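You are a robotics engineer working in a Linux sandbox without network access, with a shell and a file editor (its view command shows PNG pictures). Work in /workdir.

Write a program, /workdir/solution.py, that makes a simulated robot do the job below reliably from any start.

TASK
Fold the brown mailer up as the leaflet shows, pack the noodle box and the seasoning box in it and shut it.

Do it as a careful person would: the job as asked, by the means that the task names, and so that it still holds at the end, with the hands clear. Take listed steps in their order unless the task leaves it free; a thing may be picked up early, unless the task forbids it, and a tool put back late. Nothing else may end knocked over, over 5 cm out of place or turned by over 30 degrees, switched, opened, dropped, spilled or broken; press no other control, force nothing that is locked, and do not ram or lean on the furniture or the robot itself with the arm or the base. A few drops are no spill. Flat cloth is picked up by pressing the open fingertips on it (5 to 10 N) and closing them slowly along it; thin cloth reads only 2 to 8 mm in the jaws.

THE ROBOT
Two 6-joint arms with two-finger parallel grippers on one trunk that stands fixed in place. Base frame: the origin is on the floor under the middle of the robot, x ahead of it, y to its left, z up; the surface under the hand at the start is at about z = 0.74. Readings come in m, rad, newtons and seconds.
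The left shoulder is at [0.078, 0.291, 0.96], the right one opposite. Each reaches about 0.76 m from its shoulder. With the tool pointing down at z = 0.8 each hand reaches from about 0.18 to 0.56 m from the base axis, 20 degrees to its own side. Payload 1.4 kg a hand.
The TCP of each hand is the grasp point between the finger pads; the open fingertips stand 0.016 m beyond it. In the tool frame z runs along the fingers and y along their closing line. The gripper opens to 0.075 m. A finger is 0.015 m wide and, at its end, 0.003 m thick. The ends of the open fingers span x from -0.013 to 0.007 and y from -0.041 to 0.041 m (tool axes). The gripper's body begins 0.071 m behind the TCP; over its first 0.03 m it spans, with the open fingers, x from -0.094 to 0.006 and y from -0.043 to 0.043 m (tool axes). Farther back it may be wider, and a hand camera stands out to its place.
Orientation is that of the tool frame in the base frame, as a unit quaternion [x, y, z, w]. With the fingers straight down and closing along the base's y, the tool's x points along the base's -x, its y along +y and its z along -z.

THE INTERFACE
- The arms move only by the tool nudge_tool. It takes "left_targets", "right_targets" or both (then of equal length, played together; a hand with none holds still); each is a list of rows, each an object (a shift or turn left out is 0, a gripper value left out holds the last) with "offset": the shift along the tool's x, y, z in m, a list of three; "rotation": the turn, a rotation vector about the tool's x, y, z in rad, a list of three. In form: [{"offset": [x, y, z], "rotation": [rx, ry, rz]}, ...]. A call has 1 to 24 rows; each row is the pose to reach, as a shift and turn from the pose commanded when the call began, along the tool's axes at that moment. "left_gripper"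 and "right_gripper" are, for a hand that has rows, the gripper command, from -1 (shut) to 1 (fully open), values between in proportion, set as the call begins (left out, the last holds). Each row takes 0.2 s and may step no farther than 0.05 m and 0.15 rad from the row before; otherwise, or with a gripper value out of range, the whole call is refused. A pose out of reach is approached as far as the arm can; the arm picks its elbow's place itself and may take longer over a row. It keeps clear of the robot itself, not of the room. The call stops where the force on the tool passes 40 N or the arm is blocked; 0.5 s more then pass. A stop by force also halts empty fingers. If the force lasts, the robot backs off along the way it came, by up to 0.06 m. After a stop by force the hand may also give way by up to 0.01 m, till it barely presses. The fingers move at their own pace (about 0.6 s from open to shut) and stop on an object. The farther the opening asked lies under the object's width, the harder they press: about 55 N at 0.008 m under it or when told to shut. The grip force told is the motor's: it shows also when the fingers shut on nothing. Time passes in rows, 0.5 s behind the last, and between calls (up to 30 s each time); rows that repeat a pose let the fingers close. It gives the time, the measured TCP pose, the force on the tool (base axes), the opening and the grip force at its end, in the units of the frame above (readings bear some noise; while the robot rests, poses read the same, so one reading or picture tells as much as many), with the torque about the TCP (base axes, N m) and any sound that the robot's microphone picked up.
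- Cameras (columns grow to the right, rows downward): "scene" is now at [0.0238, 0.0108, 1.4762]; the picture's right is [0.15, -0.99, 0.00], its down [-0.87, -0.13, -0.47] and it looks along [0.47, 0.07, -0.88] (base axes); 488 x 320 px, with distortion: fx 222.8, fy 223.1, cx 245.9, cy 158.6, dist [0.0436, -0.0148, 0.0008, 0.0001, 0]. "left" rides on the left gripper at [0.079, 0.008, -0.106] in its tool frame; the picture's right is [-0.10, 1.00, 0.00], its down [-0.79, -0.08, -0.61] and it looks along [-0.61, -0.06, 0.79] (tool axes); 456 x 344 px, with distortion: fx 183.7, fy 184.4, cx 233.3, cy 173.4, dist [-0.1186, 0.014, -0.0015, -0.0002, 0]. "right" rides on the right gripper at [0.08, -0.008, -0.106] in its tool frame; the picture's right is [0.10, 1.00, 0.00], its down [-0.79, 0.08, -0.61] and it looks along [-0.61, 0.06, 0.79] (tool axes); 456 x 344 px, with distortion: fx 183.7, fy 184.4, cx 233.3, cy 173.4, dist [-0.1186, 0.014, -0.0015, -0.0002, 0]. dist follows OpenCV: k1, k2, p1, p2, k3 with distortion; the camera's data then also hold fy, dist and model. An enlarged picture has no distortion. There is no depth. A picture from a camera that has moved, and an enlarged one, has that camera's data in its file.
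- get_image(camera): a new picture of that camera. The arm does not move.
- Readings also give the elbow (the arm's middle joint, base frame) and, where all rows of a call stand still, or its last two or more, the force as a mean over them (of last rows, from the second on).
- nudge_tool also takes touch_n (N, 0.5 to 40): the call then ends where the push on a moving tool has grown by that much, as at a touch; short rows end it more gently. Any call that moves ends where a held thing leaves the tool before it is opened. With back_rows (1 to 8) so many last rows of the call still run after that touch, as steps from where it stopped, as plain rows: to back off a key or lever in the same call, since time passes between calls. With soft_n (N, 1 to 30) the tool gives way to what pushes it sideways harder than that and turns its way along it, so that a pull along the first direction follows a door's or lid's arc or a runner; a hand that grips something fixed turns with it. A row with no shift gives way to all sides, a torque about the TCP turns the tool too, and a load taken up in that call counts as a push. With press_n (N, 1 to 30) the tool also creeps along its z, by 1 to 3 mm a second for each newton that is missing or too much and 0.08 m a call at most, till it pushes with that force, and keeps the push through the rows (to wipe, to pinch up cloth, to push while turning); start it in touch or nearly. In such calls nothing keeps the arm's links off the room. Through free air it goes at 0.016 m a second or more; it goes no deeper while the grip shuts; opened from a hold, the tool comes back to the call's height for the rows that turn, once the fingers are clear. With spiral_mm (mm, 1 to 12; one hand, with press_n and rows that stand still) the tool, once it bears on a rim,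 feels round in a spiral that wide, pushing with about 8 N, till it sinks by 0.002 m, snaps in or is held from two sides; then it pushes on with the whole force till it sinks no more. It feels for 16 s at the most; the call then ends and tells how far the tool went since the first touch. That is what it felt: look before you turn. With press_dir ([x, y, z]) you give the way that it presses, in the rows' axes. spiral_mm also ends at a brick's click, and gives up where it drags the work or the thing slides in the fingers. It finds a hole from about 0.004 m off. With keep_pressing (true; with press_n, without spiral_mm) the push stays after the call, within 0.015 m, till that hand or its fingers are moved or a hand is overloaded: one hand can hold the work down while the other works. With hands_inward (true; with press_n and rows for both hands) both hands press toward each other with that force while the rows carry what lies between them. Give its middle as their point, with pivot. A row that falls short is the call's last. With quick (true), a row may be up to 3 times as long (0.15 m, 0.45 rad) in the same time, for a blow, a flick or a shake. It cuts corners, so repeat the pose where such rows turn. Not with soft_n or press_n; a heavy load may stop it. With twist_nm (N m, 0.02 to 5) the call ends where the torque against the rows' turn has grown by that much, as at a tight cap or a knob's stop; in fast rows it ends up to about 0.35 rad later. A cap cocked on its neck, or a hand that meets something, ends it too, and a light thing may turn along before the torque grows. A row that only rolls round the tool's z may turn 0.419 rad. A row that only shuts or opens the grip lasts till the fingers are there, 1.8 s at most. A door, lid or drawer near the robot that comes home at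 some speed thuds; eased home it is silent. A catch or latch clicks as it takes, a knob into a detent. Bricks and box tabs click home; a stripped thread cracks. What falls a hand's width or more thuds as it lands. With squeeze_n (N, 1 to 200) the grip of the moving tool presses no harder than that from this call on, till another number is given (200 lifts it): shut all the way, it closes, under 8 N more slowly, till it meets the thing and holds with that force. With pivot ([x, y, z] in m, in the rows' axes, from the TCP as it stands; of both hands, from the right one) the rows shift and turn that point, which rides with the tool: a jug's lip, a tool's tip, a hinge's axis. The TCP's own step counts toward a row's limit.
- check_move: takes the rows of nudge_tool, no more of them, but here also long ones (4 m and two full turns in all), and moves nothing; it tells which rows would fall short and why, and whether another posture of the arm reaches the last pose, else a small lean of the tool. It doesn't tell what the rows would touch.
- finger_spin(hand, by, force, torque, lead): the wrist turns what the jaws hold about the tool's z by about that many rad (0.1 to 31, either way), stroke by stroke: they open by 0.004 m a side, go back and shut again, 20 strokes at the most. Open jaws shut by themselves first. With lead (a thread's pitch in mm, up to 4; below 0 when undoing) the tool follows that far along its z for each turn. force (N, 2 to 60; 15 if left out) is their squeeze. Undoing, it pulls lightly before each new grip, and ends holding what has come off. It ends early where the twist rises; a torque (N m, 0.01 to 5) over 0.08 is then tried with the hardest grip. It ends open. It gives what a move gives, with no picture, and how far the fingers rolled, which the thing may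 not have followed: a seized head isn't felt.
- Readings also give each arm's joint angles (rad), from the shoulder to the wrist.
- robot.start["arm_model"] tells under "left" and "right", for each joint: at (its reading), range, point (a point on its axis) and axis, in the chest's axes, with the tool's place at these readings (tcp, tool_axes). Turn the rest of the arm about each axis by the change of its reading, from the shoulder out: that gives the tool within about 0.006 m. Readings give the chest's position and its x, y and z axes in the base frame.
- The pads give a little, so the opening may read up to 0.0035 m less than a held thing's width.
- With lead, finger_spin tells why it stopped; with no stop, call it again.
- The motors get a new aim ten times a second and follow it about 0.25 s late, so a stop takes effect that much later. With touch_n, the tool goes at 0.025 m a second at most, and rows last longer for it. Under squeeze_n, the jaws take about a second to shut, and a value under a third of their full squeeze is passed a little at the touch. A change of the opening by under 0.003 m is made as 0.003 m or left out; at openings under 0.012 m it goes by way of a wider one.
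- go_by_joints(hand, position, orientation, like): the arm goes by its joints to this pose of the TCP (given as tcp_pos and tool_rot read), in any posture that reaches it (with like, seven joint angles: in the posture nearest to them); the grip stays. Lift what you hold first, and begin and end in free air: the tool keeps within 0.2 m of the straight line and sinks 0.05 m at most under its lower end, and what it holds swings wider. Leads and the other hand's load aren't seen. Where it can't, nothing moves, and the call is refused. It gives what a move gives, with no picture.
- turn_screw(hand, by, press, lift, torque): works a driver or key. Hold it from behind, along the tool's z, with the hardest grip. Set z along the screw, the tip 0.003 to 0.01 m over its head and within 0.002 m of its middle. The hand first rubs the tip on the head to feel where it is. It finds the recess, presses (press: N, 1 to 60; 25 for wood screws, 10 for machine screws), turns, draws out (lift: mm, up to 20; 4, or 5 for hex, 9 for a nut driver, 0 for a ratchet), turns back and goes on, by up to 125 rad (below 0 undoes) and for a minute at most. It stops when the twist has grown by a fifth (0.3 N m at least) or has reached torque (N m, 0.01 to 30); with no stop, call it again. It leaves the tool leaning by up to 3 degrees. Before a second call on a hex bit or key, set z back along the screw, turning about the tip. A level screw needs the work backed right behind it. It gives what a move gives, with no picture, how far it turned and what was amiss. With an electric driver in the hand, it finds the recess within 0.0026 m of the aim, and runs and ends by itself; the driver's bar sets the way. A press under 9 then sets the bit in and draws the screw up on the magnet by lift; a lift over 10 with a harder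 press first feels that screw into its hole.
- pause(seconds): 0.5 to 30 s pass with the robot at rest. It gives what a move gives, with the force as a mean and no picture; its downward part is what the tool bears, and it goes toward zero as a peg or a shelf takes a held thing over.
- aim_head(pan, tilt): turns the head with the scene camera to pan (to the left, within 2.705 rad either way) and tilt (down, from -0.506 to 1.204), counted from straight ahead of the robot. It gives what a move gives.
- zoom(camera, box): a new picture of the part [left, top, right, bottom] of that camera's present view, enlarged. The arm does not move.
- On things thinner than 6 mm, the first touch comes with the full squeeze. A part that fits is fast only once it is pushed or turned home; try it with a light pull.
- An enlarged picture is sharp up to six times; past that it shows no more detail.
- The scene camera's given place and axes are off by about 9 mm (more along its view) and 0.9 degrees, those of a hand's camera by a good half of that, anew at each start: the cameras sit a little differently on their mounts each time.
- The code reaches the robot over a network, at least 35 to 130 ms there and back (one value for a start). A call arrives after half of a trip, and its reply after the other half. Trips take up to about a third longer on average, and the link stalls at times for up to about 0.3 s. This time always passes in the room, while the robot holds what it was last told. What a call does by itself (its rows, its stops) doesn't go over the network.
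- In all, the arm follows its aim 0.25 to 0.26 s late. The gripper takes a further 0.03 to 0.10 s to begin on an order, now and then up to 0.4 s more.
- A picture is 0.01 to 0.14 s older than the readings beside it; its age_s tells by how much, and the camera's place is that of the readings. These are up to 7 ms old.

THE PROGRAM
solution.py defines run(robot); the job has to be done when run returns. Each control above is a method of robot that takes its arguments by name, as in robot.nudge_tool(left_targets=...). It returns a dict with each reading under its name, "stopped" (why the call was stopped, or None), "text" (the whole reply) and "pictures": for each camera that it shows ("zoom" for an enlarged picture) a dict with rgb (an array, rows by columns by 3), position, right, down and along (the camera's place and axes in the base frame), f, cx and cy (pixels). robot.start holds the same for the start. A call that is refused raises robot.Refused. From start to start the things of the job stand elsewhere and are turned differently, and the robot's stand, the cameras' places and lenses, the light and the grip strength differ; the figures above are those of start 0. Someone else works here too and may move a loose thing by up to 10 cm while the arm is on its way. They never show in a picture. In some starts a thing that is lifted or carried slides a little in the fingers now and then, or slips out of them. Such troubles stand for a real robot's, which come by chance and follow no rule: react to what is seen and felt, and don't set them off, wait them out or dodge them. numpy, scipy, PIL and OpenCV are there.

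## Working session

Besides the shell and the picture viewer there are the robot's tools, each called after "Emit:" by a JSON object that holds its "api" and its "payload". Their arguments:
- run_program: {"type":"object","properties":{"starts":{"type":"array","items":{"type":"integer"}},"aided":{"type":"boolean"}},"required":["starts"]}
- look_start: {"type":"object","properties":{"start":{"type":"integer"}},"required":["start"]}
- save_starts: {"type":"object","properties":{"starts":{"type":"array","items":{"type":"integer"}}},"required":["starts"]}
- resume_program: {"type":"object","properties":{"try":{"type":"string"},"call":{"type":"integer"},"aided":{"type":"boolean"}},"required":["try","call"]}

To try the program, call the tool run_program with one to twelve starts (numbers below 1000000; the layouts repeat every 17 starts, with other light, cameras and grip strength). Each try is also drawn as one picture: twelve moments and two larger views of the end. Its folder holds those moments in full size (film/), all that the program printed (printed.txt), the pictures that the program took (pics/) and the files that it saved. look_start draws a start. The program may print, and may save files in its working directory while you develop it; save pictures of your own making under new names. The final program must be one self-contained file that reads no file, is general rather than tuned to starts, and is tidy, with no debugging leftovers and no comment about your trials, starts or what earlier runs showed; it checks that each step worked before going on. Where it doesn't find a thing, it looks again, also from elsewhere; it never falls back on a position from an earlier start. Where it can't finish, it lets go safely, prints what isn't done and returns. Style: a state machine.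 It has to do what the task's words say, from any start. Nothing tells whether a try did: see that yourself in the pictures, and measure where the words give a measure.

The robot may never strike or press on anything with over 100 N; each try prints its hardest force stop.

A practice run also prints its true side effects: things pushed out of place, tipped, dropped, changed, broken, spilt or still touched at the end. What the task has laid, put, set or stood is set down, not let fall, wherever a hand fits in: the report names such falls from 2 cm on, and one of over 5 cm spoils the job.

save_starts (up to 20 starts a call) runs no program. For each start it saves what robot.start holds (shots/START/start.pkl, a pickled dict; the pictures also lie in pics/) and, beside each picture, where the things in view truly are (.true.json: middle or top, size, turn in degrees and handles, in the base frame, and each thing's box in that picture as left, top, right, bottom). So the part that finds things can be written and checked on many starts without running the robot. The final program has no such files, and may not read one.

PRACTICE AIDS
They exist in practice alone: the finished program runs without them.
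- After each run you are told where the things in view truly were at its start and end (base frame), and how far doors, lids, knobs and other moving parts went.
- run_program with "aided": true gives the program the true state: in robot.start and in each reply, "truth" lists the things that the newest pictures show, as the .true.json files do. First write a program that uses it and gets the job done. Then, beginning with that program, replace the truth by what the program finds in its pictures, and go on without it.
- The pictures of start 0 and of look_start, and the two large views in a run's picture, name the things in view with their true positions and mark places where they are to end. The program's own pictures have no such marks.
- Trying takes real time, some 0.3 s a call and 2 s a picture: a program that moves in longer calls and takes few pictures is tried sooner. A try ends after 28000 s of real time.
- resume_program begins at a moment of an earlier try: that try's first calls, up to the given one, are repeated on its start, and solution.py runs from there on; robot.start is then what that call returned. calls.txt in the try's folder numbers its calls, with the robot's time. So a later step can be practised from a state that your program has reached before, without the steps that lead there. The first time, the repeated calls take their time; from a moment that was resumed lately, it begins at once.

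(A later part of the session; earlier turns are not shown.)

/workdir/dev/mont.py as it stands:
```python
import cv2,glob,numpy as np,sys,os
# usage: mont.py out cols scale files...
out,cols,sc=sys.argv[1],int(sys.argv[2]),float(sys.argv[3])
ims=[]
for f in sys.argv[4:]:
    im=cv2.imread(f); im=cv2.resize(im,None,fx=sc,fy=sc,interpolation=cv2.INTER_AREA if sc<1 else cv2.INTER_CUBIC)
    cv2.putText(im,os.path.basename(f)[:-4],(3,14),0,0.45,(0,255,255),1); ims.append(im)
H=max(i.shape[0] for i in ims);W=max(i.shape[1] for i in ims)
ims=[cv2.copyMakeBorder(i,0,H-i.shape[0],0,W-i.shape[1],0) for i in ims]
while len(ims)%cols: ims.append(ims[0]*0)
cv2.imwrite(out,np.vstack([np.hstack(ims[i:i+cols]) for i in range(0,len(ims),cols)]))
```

```bash
cd /workdir && cat src/i_place.py src/j_fold.py; for f in hooks.py common.py build.py x2.py x4.py load.py last.sh; do echo "#### $f"; cat dev/$f; done
```

```text
# ---------------------------------------------------------------- moving things about

BLANK_MIDDLE = vec(0, 60, 0)


def line(A, B, step=15.0, swing=5.0, about=(0, 0, 0)):
    """Poses from A to B, on which the point `about` goes straight."""
    P = pose(about)
    n = max(1, int(np.ceil((vec(*apart(A @ P, B @ P)) / (step, swing)).max())))
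    return [between(A @ P, B @ P, k / n) @ inverse(P) for k in range(n + 1)]


class Mover(Worker):

    def work_place(self):
        """Where the blank's walls are raised: before the robot, with the lid to the nearer side."""
        return placed(min(400, self.far_limit - 225), 0, 0 if self.mailer.frame[0, 0] > 0 else 180)

    def blank_way(self, overshoot=1.0):
        """The blank's frames on its way to the work place: first along, then round."""
        now, middle = self.mailer.frame, pose(BLANK_MIDDLE)
        goal = between(now @ middle, self.work_place() @ middle, overshoot) @ inverse(middle)
        arrived = pose(apply(goal, BLANK_MIDDLE) - apply(now, BLANK_MIDDLE)) @ now
        if apart(now, goal)[1] < 15:
            return line(now, goal, about=BLANK_MIDDLE)
        return line(now, arrived)[:-1] + line(arrived, goal, about=BLANK_MIDDLE)

    def drag(self, ways, depth=6.0):
        """Presses shut fingertips on what lies under their first poses and draws it through the others."""
        for arm, way in ways.items():
            self.travel(arm, shift(z=30) @ way[0], 0)
        self.move({arm: [shift(z=z) @ way[0] for z in (14, 6, 1, -3, -depth)] for arm, way in ways.items()})
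        leads = {arm: pose(9 * unit(way[-1][:3, 3] - way[-2][:3, 3] + 1e-6) - depth * EZ) for arm, way in ways.items()}
        self.move({arm: [shift(z=-depth) @ T for T in way[1:]] + [leads[arm] @ way[-1]] for arm, way in ways.items()},
                  step=18, rest=2)
        self.move({arm: [shift(z=5) @ arm.pose, shift(z=45) @ arm.pose] for arm in ways})

    def track(self, arm, spot, way, both):
        """The poses of a fingertip that stays on this spot of the blank, as far along its way as it can."""
        poses = []
        for frame in way:
            at = apply(frame, (*spot, CARD))
            T = hand(at, -EZ, arm.base - at)
            if at[0] < max(self.near_edge + 35, 265) or (both and arm.side * at[1] < 70) or arm.margin([T, shift(z=45) @ T]) < 0.08:
                break
            poses.append(T)
        return poses

    def stroke(self, way):
        """Tracks for one hand that draws the blank along, or for two that also turn it."""
        spots = [p for p in np.array(block(range(-210, 211, 15), range(-105, 280, 15), (0,)))[:, :2]
                 if all(min(panel.outside(p + d) for panel in PANELS.values()) < 0
                        for d in 17 * vec((1, 1), (1, -1), (-1, 1), (-1, -1)))]
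        off = [np.linalg.norm(spot - BLANK_MIDDLE[:2]) for spot in spots]
        along = apply(way[-1], BLANK_MIDDLE) - apply(way[0], BLANK_MIDDLE)
        if np.linalg.norm(along) > 90:
            way = line(way[0], pose(along) @ way[0])
            tracks = [(self.track(arm, spot, way, False), r, arm) for arm in self.arms
                      for spot, r in zip(spots, off) if r < 130]
            poses, _, arm = max(tracks, key=lambda t: len(t[0]) - t[1] / 15)
            ways = {arm: poses}
        else:
            ways = {arm: max(((self.track(arm, spot, way, True), r) for spot, r in zip(spots, off) if r > 100),
                             key=lambda t: len(t[0]) + min(t[1], 170) / 100)[0] for arm in self.arms}
        count = min(len(poses) for poses in ways.values())
        if count < 2:
            raise Trouble("no hand can slide the blank")
        return {arm: poses[:count] for arm, poses in ways.items()}, way[count - 1]

    def slide_blank(self):
        for _ in range(9):
            far, turned = apart(self.mailer.frame, self.work_place())
            if far < 15 and turned < 4:
                return
            ways, reached = self.stroke(self.blank_way(1.25))
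            self.drag(ways)
            self.mailer = Mailer(between(self.mailer.frame, reached, 0.75))
            self.park()
            self.look_at_mailer(spread=LYING * 3)
            log("stroke", [a.name for a in ways], reached[:2, 3], yaw_of(reached), self.mailer.frame[:2, 3], yaw_of(self.mailer.frame))
        raise Trouble("the blank does not come to the work place")

    def grasps(self, frame):
        """Ways to take a box by its long sides, in its own frame; the upright ones first."""
        return [turn(EY, lean, (0, 0, 5)) @ turn(EX, tilt, (0, 0, 5)) @ hand(vec(0, 0, 5), -EZ, s * EX)
                for lean in (0, 15, -15, 30, -30, 45, -45) for tilt in (0,) for s in (1, -1)]

    def can_reach(self, arm, poses, width, room, gap=3.0):
        solved = [arm.solve(T) for T in poses]
        return (min(m for _, m in solved) > 0.05
                and all(room.gap(arm_solids(arm, q, width)) > gap for q, _ in solved))

    def draw_nearer(self, arm, box):
        """Draws a box that lies too far off toward the arm, with a fingertip on its top."""
        top = apply(box.frame, box.size[2] * EZ)
        inward = unit((arm.base - top) * (1, 1, 0))
        for lean in range(20, 70, 5):
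            T = hand(top + 5 * sin(lean) * EZ, -cos(lean) * EZ - sin(lean) * inward, inward)
            if arm.margin([T, shift(z=30) @ T]) > 0.08:
                return self.drag({arm: line(T, pose(110 * inward) @ T)}, depth=8)
        raise Trouble("the %s lies out of reach" % box.name)

    def take_box(self, arm, name, grasp):
        """Grips the box where it now lies; tells whether it is in the fingers."""
        box = self.boxes[name]
        T = box.frame @ grasp
        self.travel(arm, shift(z=45) @ T, FULL_WIDTH, rest=1)
        seen = find_box(name, self.hand_picture(arm), self.white, near=box.frame[:3, 3])
        turned = seen and wrap(2 * (yaw_of(seen.frame) - yaw_of(box.frame))) / 2
        log("box by hand", seen and seen.frame[:2, 3] - box.frame[:2, 3], turned)
        if seen is None or np.linalg.norm(seen.frame[:2, 3] - box.frame[:2, 3]) > 25 or abs(turned) > 10:
            return False
        box.frame = placed(*seen.frame[:2, 3], yaw_of(box.frame) + turned)
        T = box.frame @ grasp
        self.move({arm: [shift(z=35) @ T]})
        self.move({arm: [T]}, step=12, rest=1)
        self.grip({arm: 0}, squeeze_n=25)
        if abs(arm.width - box.size[1]) > 6:
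            self.grip({arm: FULL_WIDTH})
            self.move({arm: [shift(z=45) @ T]})
            return False
        return True

    def clear_box(self, name, taken):
        """Sets a box aside unless it lies clear of the points in `taken` and in reach."""
        for _ in range(5):
            box = self.look_at_box(name)
            arm = self.left if box.frame[1, 3] > 0 else self.right
            room = self.room(arm, but=[name])

            def spare(frame):
                return np.linalg.norm(Box(name, frame).points((5, 3, 1))[:, None, :2] - taken[:, :2], axis=2).min()

            grasps = [g for g in self.grasps(box.frame) if self.can_reach(
                arm, [box.frame @ g, shift(z=45) @ box.frame @ g], FULL_WIDTH, room, gap=-3)]
            if grasps and spare(box.frame) > 40:
                return
            if not grasps:
                self.draw_nearer(arm, box)
                self.park(arm)
                continue
            homes = [placed(x, arm.side * y, yaw) for y in range(450, 640, 20)
                     for x in self.near_edge + vec(85, 130, 180, 230) for yaw in range(0, 360, 30)
                     if self.right_end + 55 < arm.side * y < self.left_end - 55 and x > 300]
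            homes.sort(key=lambda H: sum(apart(H, box.frame)) + 100 * abs(H[1, 0]))
            plans = ((g, H) for H in homes if spare(H) > 55 for g in grasps[:2]
                     if Box(name, H).points()[:, 1].min() > self.right_end + 15
                     and self.can_reach(arm, [shift(z=12) @ T @ g for T in line(box.frame, H, 50, 20)], 60, room))
            grasp, home = next(plans, (None, None))
            if grasp is None:
                raise Trouble("there is no room to set the %s aside" % name)
            if self.take_box(arm, name, grasp):
                self.move({arm: [shift(z=12) @ box.frame @ grasp, shift(z=12) @ home @ grasp]}, step=20)
                self.move({arm: [shift(z=-1) @ home @ grasp]}, step=6, rest=1)
                self.grip({arm: FULL_WIDTH})
                self.move({arm: [shift(z=45) @ home @ grasp]})
                self.boxes[name] = Box(name, home)
            self.park(arm)
        raise Trouble("the %s does not get out of the way" % name)

    def make_room(self):
        taken = [mailer_points(Mailer(frame))[::12] for frame in self.blank_way()[::2]]
        taken = np.vstack(taken + [block(np.linspace(200, 640, 16), np.linspace(-370, 370, 25), (TABLE,))])
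        for name in BOX_SIZES:
            self.clear_box(name, taken)



# ---------------------------------------------------------------- folding

FINGER_END = np.array(block((-9, 6), (-3, 3), (0,)), float)


def set_angle(folded):
    """The angle to which a crease springs back from this fold."""
    return 0.6 * folded - 3


def leaning(toward, lean, camera):
    """Attitude of a hand whose fingers point down and, by `lean` degrees, in a level direction."""
    return hand((0, 0, 0), sin(lean) * unit(toward) - cos(lean) * EZ, camera)


def touching(point, direction, attitude):
    """Pose of a shut hand whose fingers' end meets a face at this point, going in this direction."""
    return pose(point - direction * (apply(attitude, FINGER_END) @ direction).max()) @ attitude


class Folder(Mover):

    def arm_toward(self, direction):
        """The arm on the side to which this direction of the mailer's frame points."""
        return self.left if (self.mailer.frame[:3, :3] @ direction)[1] > 0 else self.right

    def hold_down(self, arm, spot, attitude, force=20.0):
        """Pins the mailer with shut fingertips on a spot that lies flat on the table."""
        T = self.mailer.frame @ touching(vec(*spot, CARD), -EZ, self.local(attitude))
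        self.travel(arm, T @ shift(z=-45), 0, keep=10)
        self.move({arm: [T @ shift(z=-8), T, arm.pushing(shift(z=-2) @ T, -force * EZ)]}, step=10, rest=1)
        if abs(arm.pose[2, 3] - T[2, 3]) > 7 or arm.push[2] > -force / 2:
            raise Trouble("the %s hand does not bear on the card" % arm.name)
        arm.rest = T

    def local(self, T):
        return pose((0, 0, 0), self.mailer.frame[:3, :3].T @ T[:3, :3])

    def let_go(self, arm):
        T = arm.rest
        self.move({arm: [T, T @ shift(z=-8), T @ shift(z=-45)]}, step=15)

    def peel(self, arm, edge, inward, length, angle, moment):
        """Bends a flat panel up by the friction of a finger that presses on its free edge."""
        edge = apply(self.mailer.frame, (*edge, 0))
        attitude, width = leaning(inward, 4, arm.side * np.cross(inward, EZ)), 30.0

        def finger_at(along, height):
            return pose(edge + (along + width / 2) * inward + (height + 1) * EZ) @ attitude

        self.travel(arm, finger_at(-14, 35), width)
        way = [finger_at(-14, 8), arm.pushing(finger_at(-14, -3), -5 * EZ), arm.pushing(finger_at(-2, -3), 15 * inward - 4 * EZ)]
        self.move({arm: way}, step=8, rest=1)
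        say(self, arm, tag="edge")
        way = []
        for a in np.arange(5, angle + 1, 5):
            radial, across = 14.0, moment / length * min(1, a / 20)
            force = (radial * cos(a) + across * sin(a)) * inward + (across * cos(a) - radial * sin(a)) * EZ
            way.append(arm.pushing(finger_at(length * (1 - cos(a)) - 2, length * sin(a)), force))
        self.move({arm: way}, step=9, rest=1)
        say(self, arm, tag="peeled")
        top = length * sin(angle)
        self.move({arm: [finger_at(length * (1 - cos(angle)), top + 2), finger_at(-18, top + 12), finger_at(-25, top + 30)]}, step=12)
        say(self, arm, tag="released")

    def bearing(self, arm, angles, panel, spot, attitude, force=0.0, side=1):
        """Hand pose that bears on a spot of a panel folded so, and the pose to command for that."""
        frame = self.mailer.changed(angles).frames()[panel]
        normal = side * frame[:3, 2]
        T = touching(apply(frame, (*spot, CARD * (side < 0))), normal, attitude)
        return T, arm.pushing(T, force * normal), normal

    def bend(self, arm, hinge, spot, attitude, start, goal, seconds=8.0):
        """Pushes a panel round its crease from the angle `start` to `goal`, lets the fold set and leaves it."""
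        side = 1 if goal > start else -1
        angles = np.linspace(start, goal, int(abs(goal - start) / 9) + 2)
        steps = [self.bearing(arm, {hinge: a}, hinge, spot, attitude(a), 1.5 * min(1, abs(a - start) / 30), side) for a in angles]
        self.move({arm: [aim for _, aim, _ in steps]}, step=12, rest=2)
        T, _, normal = steps[-1]
        for _ in range(2):
            short = (T[:3, 3] - arm.pose[:3, 3]) @ normal
            say(self, arm, tag="bend %s %.0f short %.1f" % (hinge, goal, short))
            if short < 1.0:
                break
            self.move({arm: [pose(min(short, 5) * normal) @ arm.aim]}, rest=1)
        self.read(self.robot.pause(seconds=seconds))
        rest = set_angle(goal)
        back = np.linspace(goal, rest - side * 14, 7)
        self.move({arm: [self.bearing(arm, {hinge: a}, hinge, spot, attitude(a), 0, side)[0] for a in back]}, step=15)
        self.mailer = self.mailer.changed({hinge: rest})
        say(self, arm, tag="left")
#### hooks.py

# ======== development hooks (not part of the final program)
import pickle, time, sys, base64, zlib, traceback
np.set_printoptions(precision=1, suppress=True, linewidth=220)
_LOG = open('log.txt', 'a')
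def log(*a): print(*a, file=_LOG, flush=True)
SHORT = {'front wall': 'F', 'back wall': 'B', 'lid': 'Lid', 'tuck flap': 'T'}
LONG = {'front wall': 'front', 'back wall': 'back', 'lid': 'lid', 'tuck flap': 'flap'}
for _s, _g in (('left', -1), ('right', 1)):
    for _n, _k, _l in (('front ear', 'fe', 'front ear'), ('back ear', 'be', 'back ear'), ('outer wall', 'o', 'outer'), ('wall top', 't', 'top'), ('inner wall', 'i', 'inner'), ('lid wing', 'w', 'wing')):
        SHORT[_s + ' ' + _n] = _s[0].upper() + _k; LONG[_s + ' ' + _n] = (_l, _g)
class Spy:
    def __init__(s, robot, n=0):
        s._r = robot; s.start = robot.start; s.Refused = robot.Refused; s.n = n; s.T = {}; s.t = 0; s.angles = {}; s.note(robot.start)
    def note(s, r):
        t = r.get('truth') or []
        if 'left_moment' in r: s.last = r
        s.now = {x['name']: x for x in (t['things'] if isinstance(t, dict) else t)}; s.T.update(s.now); s.t = r.get('time_s', s.t)
        s.angles.update({LONG[n[13:]]: x['now'] for n, x in s.now.items() if 'now' in x and n[13:] in LONG})
    def __getattr__(s, name):
        def f(**k):
            r = getattr(s._r, name)(**k); s.n += 1; s.note(r)
            x = ' | '.join(l for l in r['text'].split('\n') if l and not l.startswith(('time_s', 'left_', 'right_', 'chest', 'head pan')) and 'joints allow' not in l and 'stops so far' not in l)
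            if x and name in ('nudge_tool', 'pause'): log('   !! #%d' % s.n, x[:260])
            return r
        return f
    def tstr(s):
        m = s.now.get('brown mailer')
        o = '' if not m else 'M%s y%s t%s ' % ([int(round(v * 1000)) for v in m['centre']], m['yaw'], m.get('tilt'))
        return o + ' '.join('%s=%.0f' % (SHORT[n[13:]], t['now']) for n, t in sorted(s.now.items()) if 'now' in t and n[13:] in SHORT and abs(t['now']) > 0.9)
def say(w, *arms, tag=''):
    for a in arms: pickle.dump((a.name, tag, a.aimed, a.joints, a.force, np.array(w.robot.last[a.name + '_moment'])), open('rec.pkl', 'ab'))
    Mi = inverse(w.mailer.frame)
    log('#%d %.0fs' % (w.robot.n, w.robot.t), tag, *['%s %s P%s w%.0f' % (a.name[0], apply(Mi, a.pose[:3, 3]), (Mi[:3, :3] @ a.push).round(), a.width) for a in arms], w.robot.tstr())
_CL = {}
def _enc(o, memo):
    if type(o).__name__ in _CL and not isinstance(o, type):
        if id(o) not in memo:
            memo[id(o)] = d = {'__c': type(o).__name__}; d['v'] = {k: _enc(v, memo) for k, v in vars(o).items() if k not in ('robot', 'shots')}
        return memo[id(o)]
    if isinstance(o, dict): return {k: _enc(v, memo) for k, v in o.items()}
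    if isinstance(o, (list, tuple)): return type(o)(_enc(v, memo) for v in o)
    return o
def _dec(o, memo):
    if isinstance(o, dict) and '__c' in o:
        if id(o) not in memo:
            memo[id(o)] = x = object.__new__(_CL[o['__c']]); x.__dict__.update({k: _dec(v, memo) for k, v in o['v'].items()})
        return memo[id(o)]
    if isinstance(o, dict): return {k: _dec(v, memo) for k, v in o.items()}
    if isinstance(o, (list, tuple)): return type(o)(_dec(v, memo) for v in o)
    return o
def _classes(): _CL.update({k: v for k, v in globals().items() if isinstance(v, type) and k in ('Worker', 'Mover', 'Job', 'Folder', 'Arm', 'Mailer', 'Sighting', 'Box')})
def checkpoint(w, name):
    _classes(); pickle.dump((w.robot.n, w.robot.angles, _enc(w, {})), open('ck_%s.pkl' % name, 'wb')); log('== checkpoint', name, 'call', w.robot.n, 't %.0f' % w.robot.t, w.robot.tstr())
def restore(robot, blob, cls):
    _classes(); n, ang, e = pickle.loads(zlib.decompress(base64.b64decode(blob))); e['__c'] = cls.__name__; w = _dec(e, {}); w.robot = Spy(robot, n); w.robot.angles = {**ang, **w.robot.angles}; return w
RESUME = None
#### common.py
def look(w,loose,arms=()):
    f=w.look_at_mailer(loose,arms)
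    log('   look share %.2f n%d'%(f.share,f.count),w.mailer.frame[:2,3],'%.1f'%yaw_of(w.mailer.frame),{h:'%.1f/%.1f~%.1f'%(w.mailer.angles[h],w.robot.angles.get(h,0),f.doubt[h]) for h in loose})
#### build.py
# build.py EXPERIMENT [checkpoint.pkl]
import sys,glob,base64,zlib,pickle
s=''.join(open(f).read() for f in sorted(glob.glob('/workdir/src/*.py')))+open('/workdir/dev/hooks.py').read()
if len(sys.argv)>2:
    b=open(sys.argv[2],'rb').read(); s+='RESUME = %r\n'%base64.b64encode(zlib.compress(b)).decode(); print('resume at call',pickle.loads(b)[0])
s+=open('/workdir/dev/common.py').read()+open('/workdir/dev/%s.py'%sys.argv[1]).read()
compile(s,'solution.py','exec'); open('/workdir/solution.py','w').write(s)
#### x2.py
def rep(w,tag): log('#%d %.0fs'%(w.robot.n,w.robot.t),tag,w.mailer.frame[:2,3],'%.1f'%yaw_of(w.mailer.frame),{n[0]:(b.frame[:2,3].round().tolist(),round(yaw_of(b.frame))) for n,b in w.boxes.items()},w.robot.tstr())
def run(robot):
  w=Mover(Spy(robot)); t0=time.time()
  try:
    w.move({a:[shift(z=max(0,930-a.pose[2,3])+1)@a.pose] for a in w.arms})
    w.park(); w.robot.aim_head(pan=0,tilt=1.1)
    w.search_mailer(Mailer(np.eye(4))); w.survey()
    for n in BOX_SIZES: w.look_at_box(n)
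    ms=w.learn_errors(5); w.survey(); rep(w,'cal'); log(w.near_edge,w.right_end,w.left_end,w.far_limit,len(w.sightings))
    checkpoint(w,'cal')
    w.make_room(); rep(w,'room'); checkpoint(w,'room')
    w.slide_blank(); rep(w,'slid')
    ms=w.learn_errors(9); rep(w,'cal2'); log(len(w.sightings),ms[:8],np.linalg.norm(ms[8:].reshape(-1,6),axis=1))
    for n in BOX_SIZES: w.look_at_box(n)
    checkpoint(w,'flat')
  except Exception: log(traceback.format_exc())
  log(time.time()-t0,time.process_time())
#### x4.py
def run(robot):
  w=restore(robot,RESUME,Folder)
  try:
    A,B=w.arm_toward(-EY),w.arm_toward(EY)
    far=np.sign(w.mailer.frame[0,0]); Y=w.mailer.frame[:3,1]; near=-far*w.mailer.frame[:3,0]
    X0=30*far
    w.hold_down(A,(0,195),leaning(Y,45,near)); say(w,A,tag='hold')
    w.peel(B,(0,293.6),-Y,56.6,50,290)
    w.mailer=w.mailer.changed({'flap':18}); look(w,{'flap':10})
    w.let_go(A); w.hold_down(A,(0,-25),leaning(Y,55,near),15); say(w,A,tag='hold')
    look(w,{'flap':10})
    f0=w.mailer.angles['flap']; spot=(0,275); att=leaning(-Y,55,near)
    T=w.bearing(B,{'flap':9},'flap',spot,att)[0]
    w.travel(B,pose(35*Y+25*EZ)@T,0); w.move({B:[pose(30*Y)@T,T]},step=12)
    w.move({B:[w.bearing(B,{'back':t,'lid':12*min(1,t/24),'flap':f0+5*min(1,t/24)},'flap',spot,att,1.0)[1] for t in (4,8,12,18,*range(24,105,8))]},step=20,rest=1); say(w,B,tag='raise')
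    w.robot.pause(seconds=5)
    w.move({B:[w.bearing(B,{'back':t,'lid':l,'flap':f0},'flap',spot,att)[1] for t,l in ((92,9),(80,5),(68,2),(56,0),(44,0))]},step=25); say(w,B,tag='left')
    w.mailer=w.mailer.changed({'back':52}); look(w,{'flap':5,'back':10,'lid':8})
    att=lambda a: leaning(-Y,np.interp(a,(95,140),(65,35)),near); b0=w.mailer.angles['back']-10
    T=w.bearing(B,{'back':b0},'back',(0,108),att(0))[0]
    w.travel(B,pose(80*Y+5*EZ)@T,0,keep=8)
    w.bend(B,'back',(0,108),att,b0,138)
    w.move({B:[pose(60*Y+10*EZ)@B.pose]}); look(w,{'flap':5,'back':10,'lid':8})
    w.let_go(A); w.park(A); look(w,{'flap':5,'back':10,'lid':8})
    checkpoint(w,'back')
    w.hold_down(B,(X0,18),leaning(-Y,3,near)); say(w,B,tag='hold')
    w.peel(A,(X0,-121),Y,62,50,330)
    w.mailer=w.mailer.changed({'front':18}); look(w,{'front':10,'back':5})
    att=lambda a: leaning(Y,np.interp(a,(95,140),(55,45)),near)
    T=w.bearing(A,{'front':8},'front',(X0,-106),att(0))[0]
    w.travel(A,pose(-30*Y+25*EZ)@T,0); w.move({A:[pose(-25*Y)@T]})
    w.bend(A,'front',(X0,-106),att,8,138)
    w.move({A:[pose(-40*Y+40*EZ)@A.pose]})
    w.let_go(B); w.park(); look(w,{'flap':5,'back':10,'lid':8,'front':8})
    checkpoint(w,'walls')
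  except Exception: log(traceback.format_exc())
#### load.py
import glob,pickle,json,sys,os,time
for f in sorted(glob.glob('/workdir/src/*.py')): exec(compile(open(f).read(),f,'exec'))
np.set_printoptions(precision=2,suppress=True,linewidth=200)
def overlay(pic,m=None,scale=2,mask=True):
    im=cv2.resize(pic.rgb[:,:,::-1],None,fx=scale,fy=scale,interpolation=cv2.INTER_CUBIC).copy()
    if mask:
        cs,_=cv2.findContours(cv2.resize(pic.covered,None,fx=scale,fy=scale),cv2.RETR_LIST,cv2.CHAIN_APPROX_NONE); cv2.drawContours(im,cs,-1,(255,255,0),1)
    if m is not None:
        e=Edges(m,pic)
        for p,r in zip(e.pixels,e.rim): cv2.circle(im,tuple(((p+.5)*scale-.5).round().astype(int)),1,(0,0,255) if r else (0,255,0),-1)
    return im
def grid(ims,cols,out='/tmp/a.png'):
    h=max(i.shape[0] for i in ims);w=max(i.shape[1] for i in ims)
    ims=[cv2.copyMakeBorder(i,0,h-i.shape[0],0,w-i.shape[1],cv2.BORDER_CONSTANT) for i in ims]
    while len(ims)%cols: ims.append(np.zeros_like(ims[0]))
    cv2.imwrite(out,np.vstack([np.hstack(ims[i:i+cols]) for i in range(0,len(ims),cols)]))
class Fake:
    def __init__(s,i): s.start=pickle.load(open(f'/workdir/shots/{i}/start.pkl','rb'))
def true_things(i):
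    T={}
    for f in glob.glob(f'/workdir/shots/{i}/pics/*.true.json'):
        for t in json.load(open(f))['things']: T[t['name']]=t
    return T
_cwd=os.getcwd(); os.chdir('/tmp'); exec(open('/workdir/dev/hooks.py').read()); os.chdir(_cwd)
def log(*a): print(*a)
def loadck(f):
    _classes(); n,ang,e=pickle.load(open(f,'rb')); return _dec(e,{})
def runpic(f):
    d=json.load(open(f[:-4]+'.json')); d={k:np.array(v) if isinstance(v,list) else v for k,v in d.items()}; d['rgb']=cv2.imread(f)[:,:,::-1].copy(); return d
np.set_printoptions(precision=2)
#### last.sh
cd /workdir; d=$(ls -d runs/* | tail -1); echo $d; cat $d/log.txt; grep -A8 Traceback $d/printed.txt | tail -3; python3 dev/mont.py /tmp/m1.png ${1:-2} ${2:-1} $d/pics/*zoom.png 2>/dev/null
```

View /workdir/start0/pics/000_scene.png

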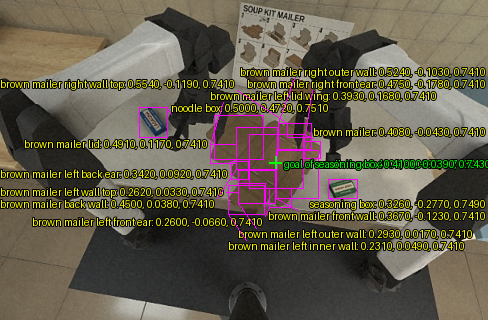

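```bash
cd /workdir && ls runs runs/027_start0 runs/027_start0/* | head -80; cat runs/027_start0/log.txt; cat runs/025_start0/log.txt
```

```text
runs/027_start0/calls.txt
runs/027_start0/ck_back.pkl
runs/027_start0/film.png
runs/027_start0/log.txt
runs/027_start0/printed.txt
runs/027_start0/rec.pkl
runs/027_start0/solution.py

runs:
002_start8
003_start8
004_start8
005_start10
006_start10
007_start10
008_start10
009_start10
010_start10
011_start10
012_start10
013_start2
014_start2
015_start2
015_start8
016_start14
017_start1
017_start12
017_start3
017_start4
018_start1
018_start10
018_start12
018_start8
019_start1
019_start10
019_start14
020_start0
020_start1
020_start10
020_start14
020_start3
020_start4
021_start0
022_start0
023_start0
024_start0
025_start0
026_start0
027_start0

runs/027_start0:
calls.txt
ck_back.pkl
film
film.png
log.txt
pics
printed.txt
rec.pkl
solution.py

runs/027_start0/film:
00_220s.png
01_233s.png
02_233s.png
03_247s.png
04_262s.png
05_278s.png
06_278s.png
07_292s.png
08_310s.png
09_334s.png
10_334s.png
11_343s.png

runs/027_start0/pics:
143_zoom.json
143_zoom.png
152_zoom.json
152_zoom.png
#118 230s hold r [ -4.8 195.8   4.3] P[  0.   2. -25.] w0 M[395, 0, 742] y-2.0 t0 
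#120 237s edge l [ -2.5 277.5   0.4] P[  0. -14.  -6.] w31 M[395, 0, 742] y-2.0 t0 
#121 240s peeled l [ -2.6 261.2  39.7] P[  1. -13.   1.] w31 M[395, 0, 742] y-2.0 t0 T=44
#122 242s released l [  0.9 301.8  71.4] P[0. 1. 3.] w30 M[395, 0, 742] y-2.0 t0 T=18
   look share 0.82 n181 [398.1   0.8] -2.2 {'flap': '17.3/18.2~2.6'}
#126 250s hold r [ -5.8 -25.3   5.1] P[  1.   2. -18.] w0 M[395, 0, 741] y-2.0 t0 T=18
   look share 0.82 n228 [398.2   1.5] -2.1 {'flap': '18.1/18.2~2.6'}
#131 262s raise l [ -4.4 -33.  194.3] P[ 2. -3. -2.] w0 M[395, 0, 741] y-2.0 t0 B=104 Lid=10 T=25
#133 271s left l [  2.1 207.  160.9] P[-1.  0. -1.] w0 M[395, 1, 741] y-2.0 t0 B=54 Lid=1 T=20
   look share 0.81 n217 [398.    1.9] -2.1 {'flap': '20.5/20.0~1.2', 'back': '54.0/54.1~1.0', 'lid': '1.3/1.0~1.5'}
#136 278s bend back 138 short 0.0 l [-0.2 20.1 39. ] P[-1. -1. -6.] w0 M[395, 1, 741] y-2.0 t0 B=136 Lbe=-2 Rbe=-2 T=20
#138 289s left l [ 2.4 81.8 43.8] P[-2.  3.  2.] w0 M[395, 1, 741] y-2.0 t0 B=78 Lbe=-1 Rbe=-1 T=20
   look share 0.64 n188 [397.8   2.4] -2.2 {'flap': '19.4/19.9~1.1', 'back': '77.4/77.5~0.8', 'lid': '1.3/0.6~1.3'}
   look share 0.70 n235 [397.8   2.4] -2.1 {'flap': '19.9/19.9~1.0', 'back': '77.3/77.5~0.8', 'lid': '1.3/0.6~1.2'}
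== checkpoint back call 143 t 296 M[395, 1, 741] y-2.0 t0 B=78 Lbe=-1 Rbe=-1 T=20
#145 306s hold l [26.  18.7  1.3] P[  1.   0. -18.] w0 M[395, 1, 741] y-2.0 t0 B=78 Lbe=-1 Rbe=-1
#147 313s edge r [  28.3 -105.3    0. ] P[ 1. 15. -1.] w31 M[395, 1, 741] y-2.0 t0 B=78 Lbe=-1 Rbe=-1
   !! #148 stopped in row 7 (left hand): the force on the tool passed its limit at 40 N (the readings are from after the stop); the commanded pose is now the measured one
#148 315s peeled r [ 33.6 -88.3  21. ] P[0. 0. 0.] w30 M[395, 4, 741] y-2.0 t0 B=76 Lbe=-1 Rbe=-1
#149 318s released r [  27.6 -134.7   72.3] P[1. 0. 9.] w30 M[395, 4, 741] y-2.0 t0 B=76 Lbe=-1 Rbe=-1
   look share 0.77 n165 [397.4   5.9] -1.8 {'front': '2.5/0.0~2.8', 'back': '75.4/75.5~0.2'}
   !! #153 stopped in row 4 (right hand): the force on the tool passed its limit at 40 N (the readings are from after the stop); the commanded pose is now the measured one
#153 323s bend front 138 short 44.6 r [  26.8 -125.5    3.9] P[0. 0. 0.] w0 M[395, 4, 741] y-2.0 t0 B=76 Lbe=-1 Rbe=-1
#154 324s bend front 138 short 42.3 r [  24.9 -124.4    1.8] P[ 1.  3. -2.] w0 M[395, 4, 741] y-2.0 t0 B=76 Lbe=-1 Rbe=-1
#157 337s left r [ 32.9 -84.3  37.6] P[-1. -1.  4.] w0 M[394, 21, 741] y-2.0 t0 B=74 Lbe=-1 Rbe=-1
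   !! #160 left hand out of reach, approached as far as the arm can: row 6 (row 6: joint 4 at its end (1 is at the shoulder); short by 0.032 m and 0.052 rad)
Traceback (most recent call last):
  File "solution.py", line 1447, in run
    w.let_go(B); w.park(); look(w,{'flap':5,'back':10,'lid':8,'front':8})
                 ~~~~~~^^
  File "solution.py", line 977, in park
    self.travel(arm, goal)
    ~~~~~~~~~~~^^^^^^^^^^^
  File "solution.py", line 971, in travel
    raise Trouble("the %s arm was stopped on its way" % arm.name)
<run_path>.Trouble: the left arm was stopped on its way

#117 228s hold l [25.8  1.4  4.3] P[ -0.  -3. -25.] w0 M[395, 0, 741] y-2.0 t0 
#119 235s edge r [  27.3 -105.5    0.2] P[ 1. 15. -3.] w31 M[395, -1, 741] y-2.0 t0 
#120 238s peeled r [ 28.1 -88.8  43.6] P[ 1. 13. -1.] w31 M[395, -1, 741] y-2.0 t0 F=44
#121 241s released r [  29.9 -127.9   75.6] P[ 1. -1.  3.] w30 M[395, -1, 741] y-2.0 t0 F=18
   look share 0.83 n219 [398.1   0.7] -2.1 {'front': '15.9/17.5~2.3'}
#125 249s bend front 110 short -0.8 r [ 25.9 -43.3  48.8] P[ 2.  3. -1.] w0 M[395, -1, 741] y-2.0 t0 F=107
#126 250s left r [ 32.7 -75.7  43.5] P[-0. -1.  2.] w0 M[395, -1, 741] y-2.0 t0 F=70
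   look share 0.84 n233 [398.2   0.7] -2.1 {'front': '53.2/54.1~0.6'}
   look share 0.85 n270 [398.2   0.4] -2.2 {'front': '52.9/54.0~0.6'}
== checkpoint front call 131 t 258 M[395, -1, 741] y-2.0 t0 F=54
#133 264s hold r [ 23.5 194.8   4.7] P[  0.   1. -24.] w0 M[395, -1, 742] y-2.0 t0 F=54
#135 271s edge l [ 27.  277.5   0.4] P[  1. -14.  -5.] w31 M[395, -1, 742] y-2.0 t0 F=54
#136 274s peeled l [ 26.8 262.4  38.7] P[  1. -13.   2.] w31 M[395, -1, 742] y-2.0 t0 F=54 T=43
#137 277s released l [ 30.8 302.6  69.7] P[0. 1. 5.] w30 M[395, -1, 742] y-2.0 t0 F=54 T=17
   look share 0.79 n159 [398.1   0.7] -2.3 {'flap': '16.9/17.2~2.5'}
#141 284s hold r [23.5  3.9  3. ] P[  0.   1. -23.] w0 M[395, -1, 741] y-2.0 t0 F=54 T=17
   look share 0.82 n217 [398.3   0.6] -2.3 {'flap': '17.0/17.2~2.5', 'front': '53.0/54.0~0.8'}
== checkpoint flap call 142 t 284 M[395, -1, 741] y-2.0 t0 F=54 T=17
#145 292s raise l [ -0.3 227.1 129.8] P[ 0. -2.  2.] w0 M[395, -1, 741] y-2.0 t0 B=24 F=54 Lid=13 T=24
#146 294s raise l [ -2.3 129.8 197.4] P[ 1. -3.  1.] w0 M[395, -1, 741] y-2.0 t0 B=57 F=54 Lid=13 T=24
#147 297s raise l [ -4.8   9.1 209. ] P[ 1. -1. -2.] w0 M[395, -1, 741] y-2.0 t0 B=92 F=54 Lid=10 T=23
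#148 299s left l [  1.1 176.5 182. ] P[-0.  1.  1.] w0 M[395, 0, 741] y-2.0 t0 B=52 F=54 Lid=3 T=20
   look share 0.79 n197 [398.    1.1] -2.2 {'flap': '20.7/20.1~1.2', 'back': '52.1/51.8~1.0', 'lid': '2.5/2.6~1.5'}
#151 306s bend back 110 short -0.3 l [-2.3 43.1 49.8] P[ 0. -4. -2.] w0 M[395, 0, 741] y-2.0 t0 B=108 F=54 T=19
#152 308s left l [ 2.7 76.2 46.1] P[-0.  1.  1.] w0 M[395, 0, 741] y-2.0 t0 B=70 F=54 T=19
Traceback (most recent call last):
  File "solution.py", line 1450, in run
    w.move({B:[pose(60*Y+10*EZ)@B.pose]}); look(w,{'flap':5,'back':10,'lid':8})
                                           ~~~~^^^^^^^^^^^^^^^^^^^^^^^^^^^^^^^^
  File "solution.py", line 1415, in look
    f=w.look_at_mailer(loose,arms)
  File "solution.py", line 1028, in look_at_mailer
    self.search_mailer(self.mailer)
    ~~~~~~~~~~~~~~~~~~^^^^^^^^^^^^^
  File "solution.py", line 1007, in search_mailer
    raise Trouble("the mailer is not to be seen")
<run_path>.Trouble: the mailer is not to be seen
```

```bash
cd /workdir && ls pics | head; ls runs/002_start8/pics runs/003_start8/pics | head -30; python3 - <<'E'
import json
t=json.load(open('/workdir/shots/0/pics/000_scene.true.json')) if True else None
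for x in t['things']: print(x)
print({k:v for k,v in t.items() if k!='things'})
E
```

```text
runs/002_start8/pics:
000_left.json
000_left.png
000_right.json
000_right.png
000_scene.json
000_scene.png
001_zoom.json
001_zoom.png
002_zoom.json
002_zoom.png
003_zoom.json
003_zoom.png
004_zoom.json
004_zoom.png
005_zoom.json
005_zoom.png
006_zoom.json
006_zoom.png

runs/003_start8/pics:
000_left.json
000_left.png
000_right.json
000_right.png
000_scene.json
000_scene.png
006_scene.json
006_scene.png
007_zoom.json
{'name': 'brown mailer', 'centre': [0.408, -0.043, 0.741], 'size': [0.196, 0.118, 0.003], 'yaw': -27.0, 'tilt': 0, 'foot_top_z': [0.74, 0.743], 'box': [249, 134, 303, 188]}
{'name': 'noodle box', 'centre': [0.5, 0.472, 0.751], 'size': [0.13, 0.054, 0.022], 'yaw': 47.0, 'tilt': 0, 'foot_top_z': [0.74, 0.762], 'box': [139, 107, 167, 137]}
{'name': 'brown mailer inside', 'top': [0.41, -0.039, 0.743], 'size': [0.152, 0.091], 'yaw': -27.0}
{'name': 'seasoning box', 'centre': [0.326, -0.277, 0.749], 'size': [0.08, 0.048, 0.018], 'yaw': 115.0, 'tilt': 0, 'foot_top_z': [0.74, 0.758], 'box': [328, 179, 357, 198]}
{'name': 'brown mailer front wall', 'centre': [0.367, -0.123, 0.741], 'moves': 'turns', 'axis': [-0.89, 0.46, 0.0], 'pivot': [0.381, -0.095, 0.741], 'now': 0.0, 'shut_open': [90.0, 0.0], 'box': [276, 150, 318, 198]}
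{'name': 'brown mailer left front ear', 'centre': [0.26, -0.066, 0.741], 'handles': [[0.243, -0.053, 0.741]], 'moves': 'turns', 'axis': [0.46, 0.89, 0.0], 'pivot': [0.282, -0.08, 0.741], 'now': -0.0, 'shut_open': [90.0, 0.0], 'box': [269, 188, 291, 207]}
{'name': 'brown mailer left outer wall', 'centre': [0.293, 0.017, 0.741], 'moves': 'turns', 'axis': [0.46, 0.89, 0.0], 'pivot': [0.321, 0.003, 0.741], 'now': -0.0, 'shut_open': [90.0, 0.0], 'box': [238, 170, 275, 203]}
{'name': 'brown mailer left back ear', 'centre': [0.342, 0.092, 0.741], 'handles': [[0.322, 0.098, 0.741]], 'moves': 'turns', 'axis': [0.46, 0.89, 0.0], 'pivot': [0.366, 0.082, 0.741], 'now': 0.0, 'shut_open': [90.0, 0.0], 'box': [231, 161, 248, 179]}
{'name': 'brown mailer left lid wing', 'centre': [0.393, 0.168, 0.741], 'handles': [[0.379, 0.189, 0.741]], 'moves': 'turns', 'axis': [0.46, 0.89, 0.0], 'pivot': [0.413, 0.155, 0.741], 'now': 0.0, 'shut_open': [90.0, 0.0], 'box': [210, 144, 236, 163]}
{'name': 'brown mailer left wall top', 'centre': [0.262, 0.033, 0.741], 'moves': 'turns', 'axis': [0.46, 0.89, 0.0], 'pivot': [0.265, 0.032, 0.741], 'now': -0.0, 'shut_open': [90.0, 0.0], 'box': [238, 183, 265, 203]}
{'name': 'brown mailer left inner wall', 'centre': [0.231, 0.049, 0.741], 'handles': [[0.211, 0.06, 0.741]], 'moves': 'turns', 'axis': [0.46, 0.89, 0.0], 'pivot': [0.259, 0.035, 0.741], 'now': -0.0, 'shut_open': [90.0, 0.0], 'box': [228, 185, 264, 214]}
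{'name': 'brown mailer right front ear', 'centre': [0.475, -0.178, 0.741], 'handles': [[0.495, -0.184, 0.741]], 'moves': 'turns', 'axis': [-0.46, -0.89, 0.0], 'pivot': [0.45, -0.167, 0.741], 'now': -0.0, 'shut_open': [90.0, 0.0], 'box': [304, 141, 320, 158]}
{'name': 'brown mailer back wall', 'centre': [0.45, 0.038, 0.741], 'moves': 'turns', 'axis': [0.89, -0.46, 0.0], 'pivot': [0.435, 0.01, 0.741], 'now': -0.0, 'shut_open': [90.0, 0.0], 'box': [236, 127, 277, 169]}
{'name': 'brown mailer right outer wall', 'centre': [0.524, -0.103, 0.741], 'moves': 'turns', 'axis': [-0.46, -0.89, 0.0], 'pivot': [0.495, -0.088, 0.741], 'now': -0.0, 'shut_open': [90.0, 0.0], 'box': [278, 123, 311, 149]}
{'name': 'brown mailer lid', 'centre': [0.491, 0.117, 0.741], 'moves': 'turns', 'axis': [0.89, -0.46, 0.0], 'pivot': [0.464, 0.066, 0.741], 'now': -0.0, 'shut_open': [90.0, 0.0], 'box': [214, 115, 263, 159]}
{'name': 'brown mailer right wall top', 'centre': [0.554, -0.119, 0.741], 'moves': 'turns', 'axis': [-0.46, -0.89, 0.0], 'pivot': [0.551, -0.117, 0.741], 'now': 0.0, 'shut_open': [90.0, 0.0], 'box': [287, 123, 311, 137]}
{'time_s': 0.0}
```

View /workdir/runs/027_start0/film.png

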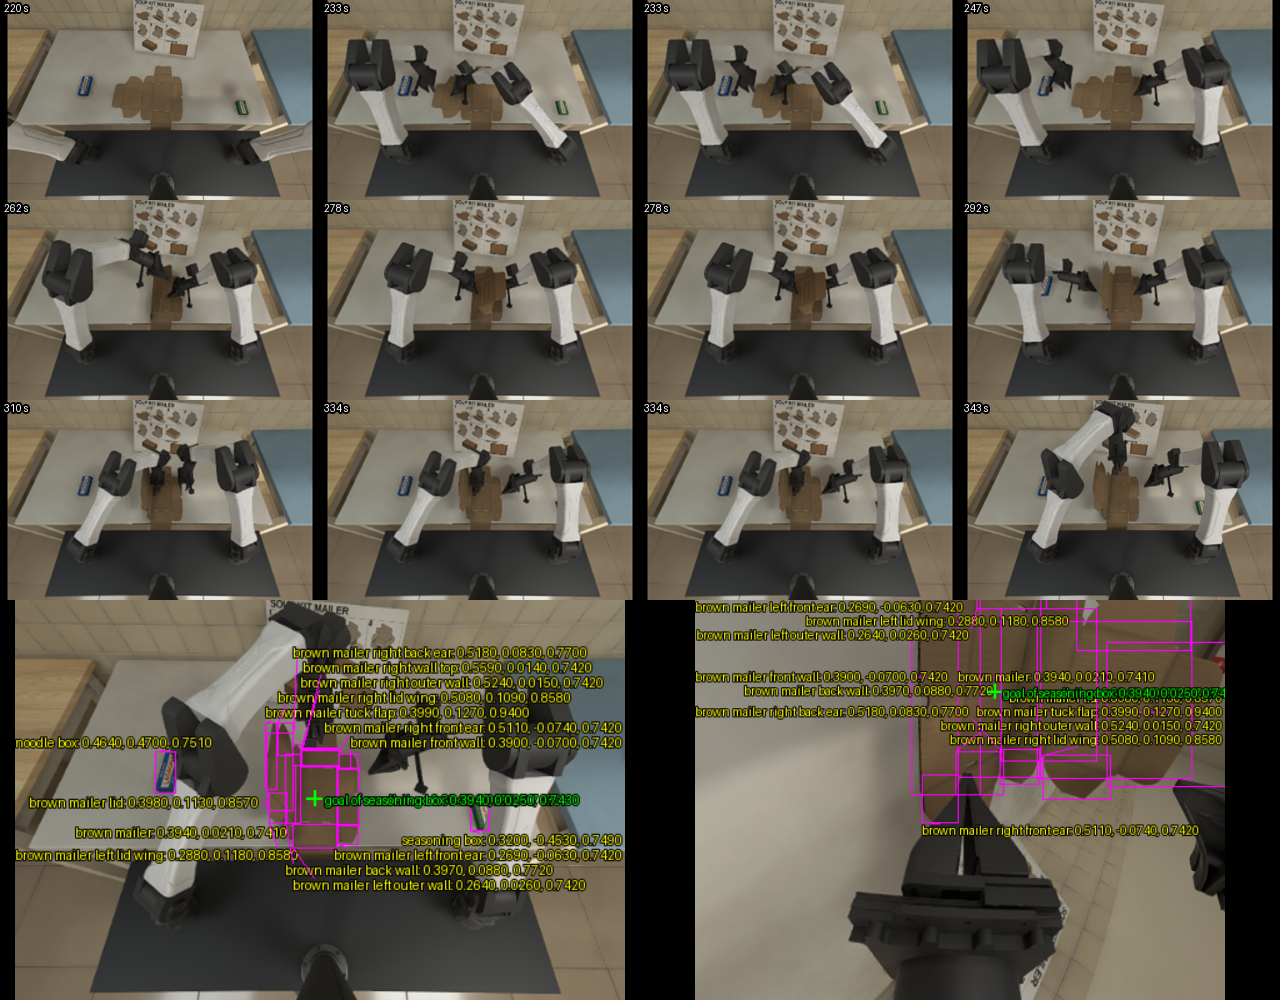

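```bash
cd /workdir && python3 dev/mont.py /tmp/m1.png 3 0.8 runs/002_start8/pics/*zoom.png; python3 - <<'E'
import json
t=json.load(open('/workdir/shots/0/pics/000_scene.true.json'))
for x in t['things'][17:]: print(x)
import glob
seen={}
for f in glob.glob('/workdir/shots/*/pics/*.true.json'):
    for x in json.load(open(f))['things']: seen.setdefault(x['name'],x)
for n,x in seen.items(): print(n,x.get('shut_open'), 'handles' in x)
E
cat runs/027_start0/printed.txt | tail -40
```

```text
brown mailer None False
noodle box None False
brown mailer inside None False
seasoning box None False
brown mailer right front ear [90.0, 0.0] True
brown mailer front wall [90.0, 0.0] False
brown mailer right outer wall [90.0, 0.0] False
brown mailer right wall top [90.0, 0.0] False
brown mailer left back ear [90.0, 0.0] True
brown mailer right inner wall [90.0, 0.0] True
brown mailer left outer wall [90.0, 0.0] False
brown mailer left wall top [90.0, 0.0] False
brown mailer left lid wing [90.0, 0.0] True
brown mailer left inner wall [90.0, 0.0] True
brown mailer right back ear [90.0, 0.0] True
brown mailer back wall [90.0, 0.0] False
brown mailer tuck flap [90.0, 0.0] True
brown mailer right lid wing [90.0, 0.0] True
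brown mailer lid [90.0, 0.0] False
brown mailer left front ear [90.0, 0.0] True
```

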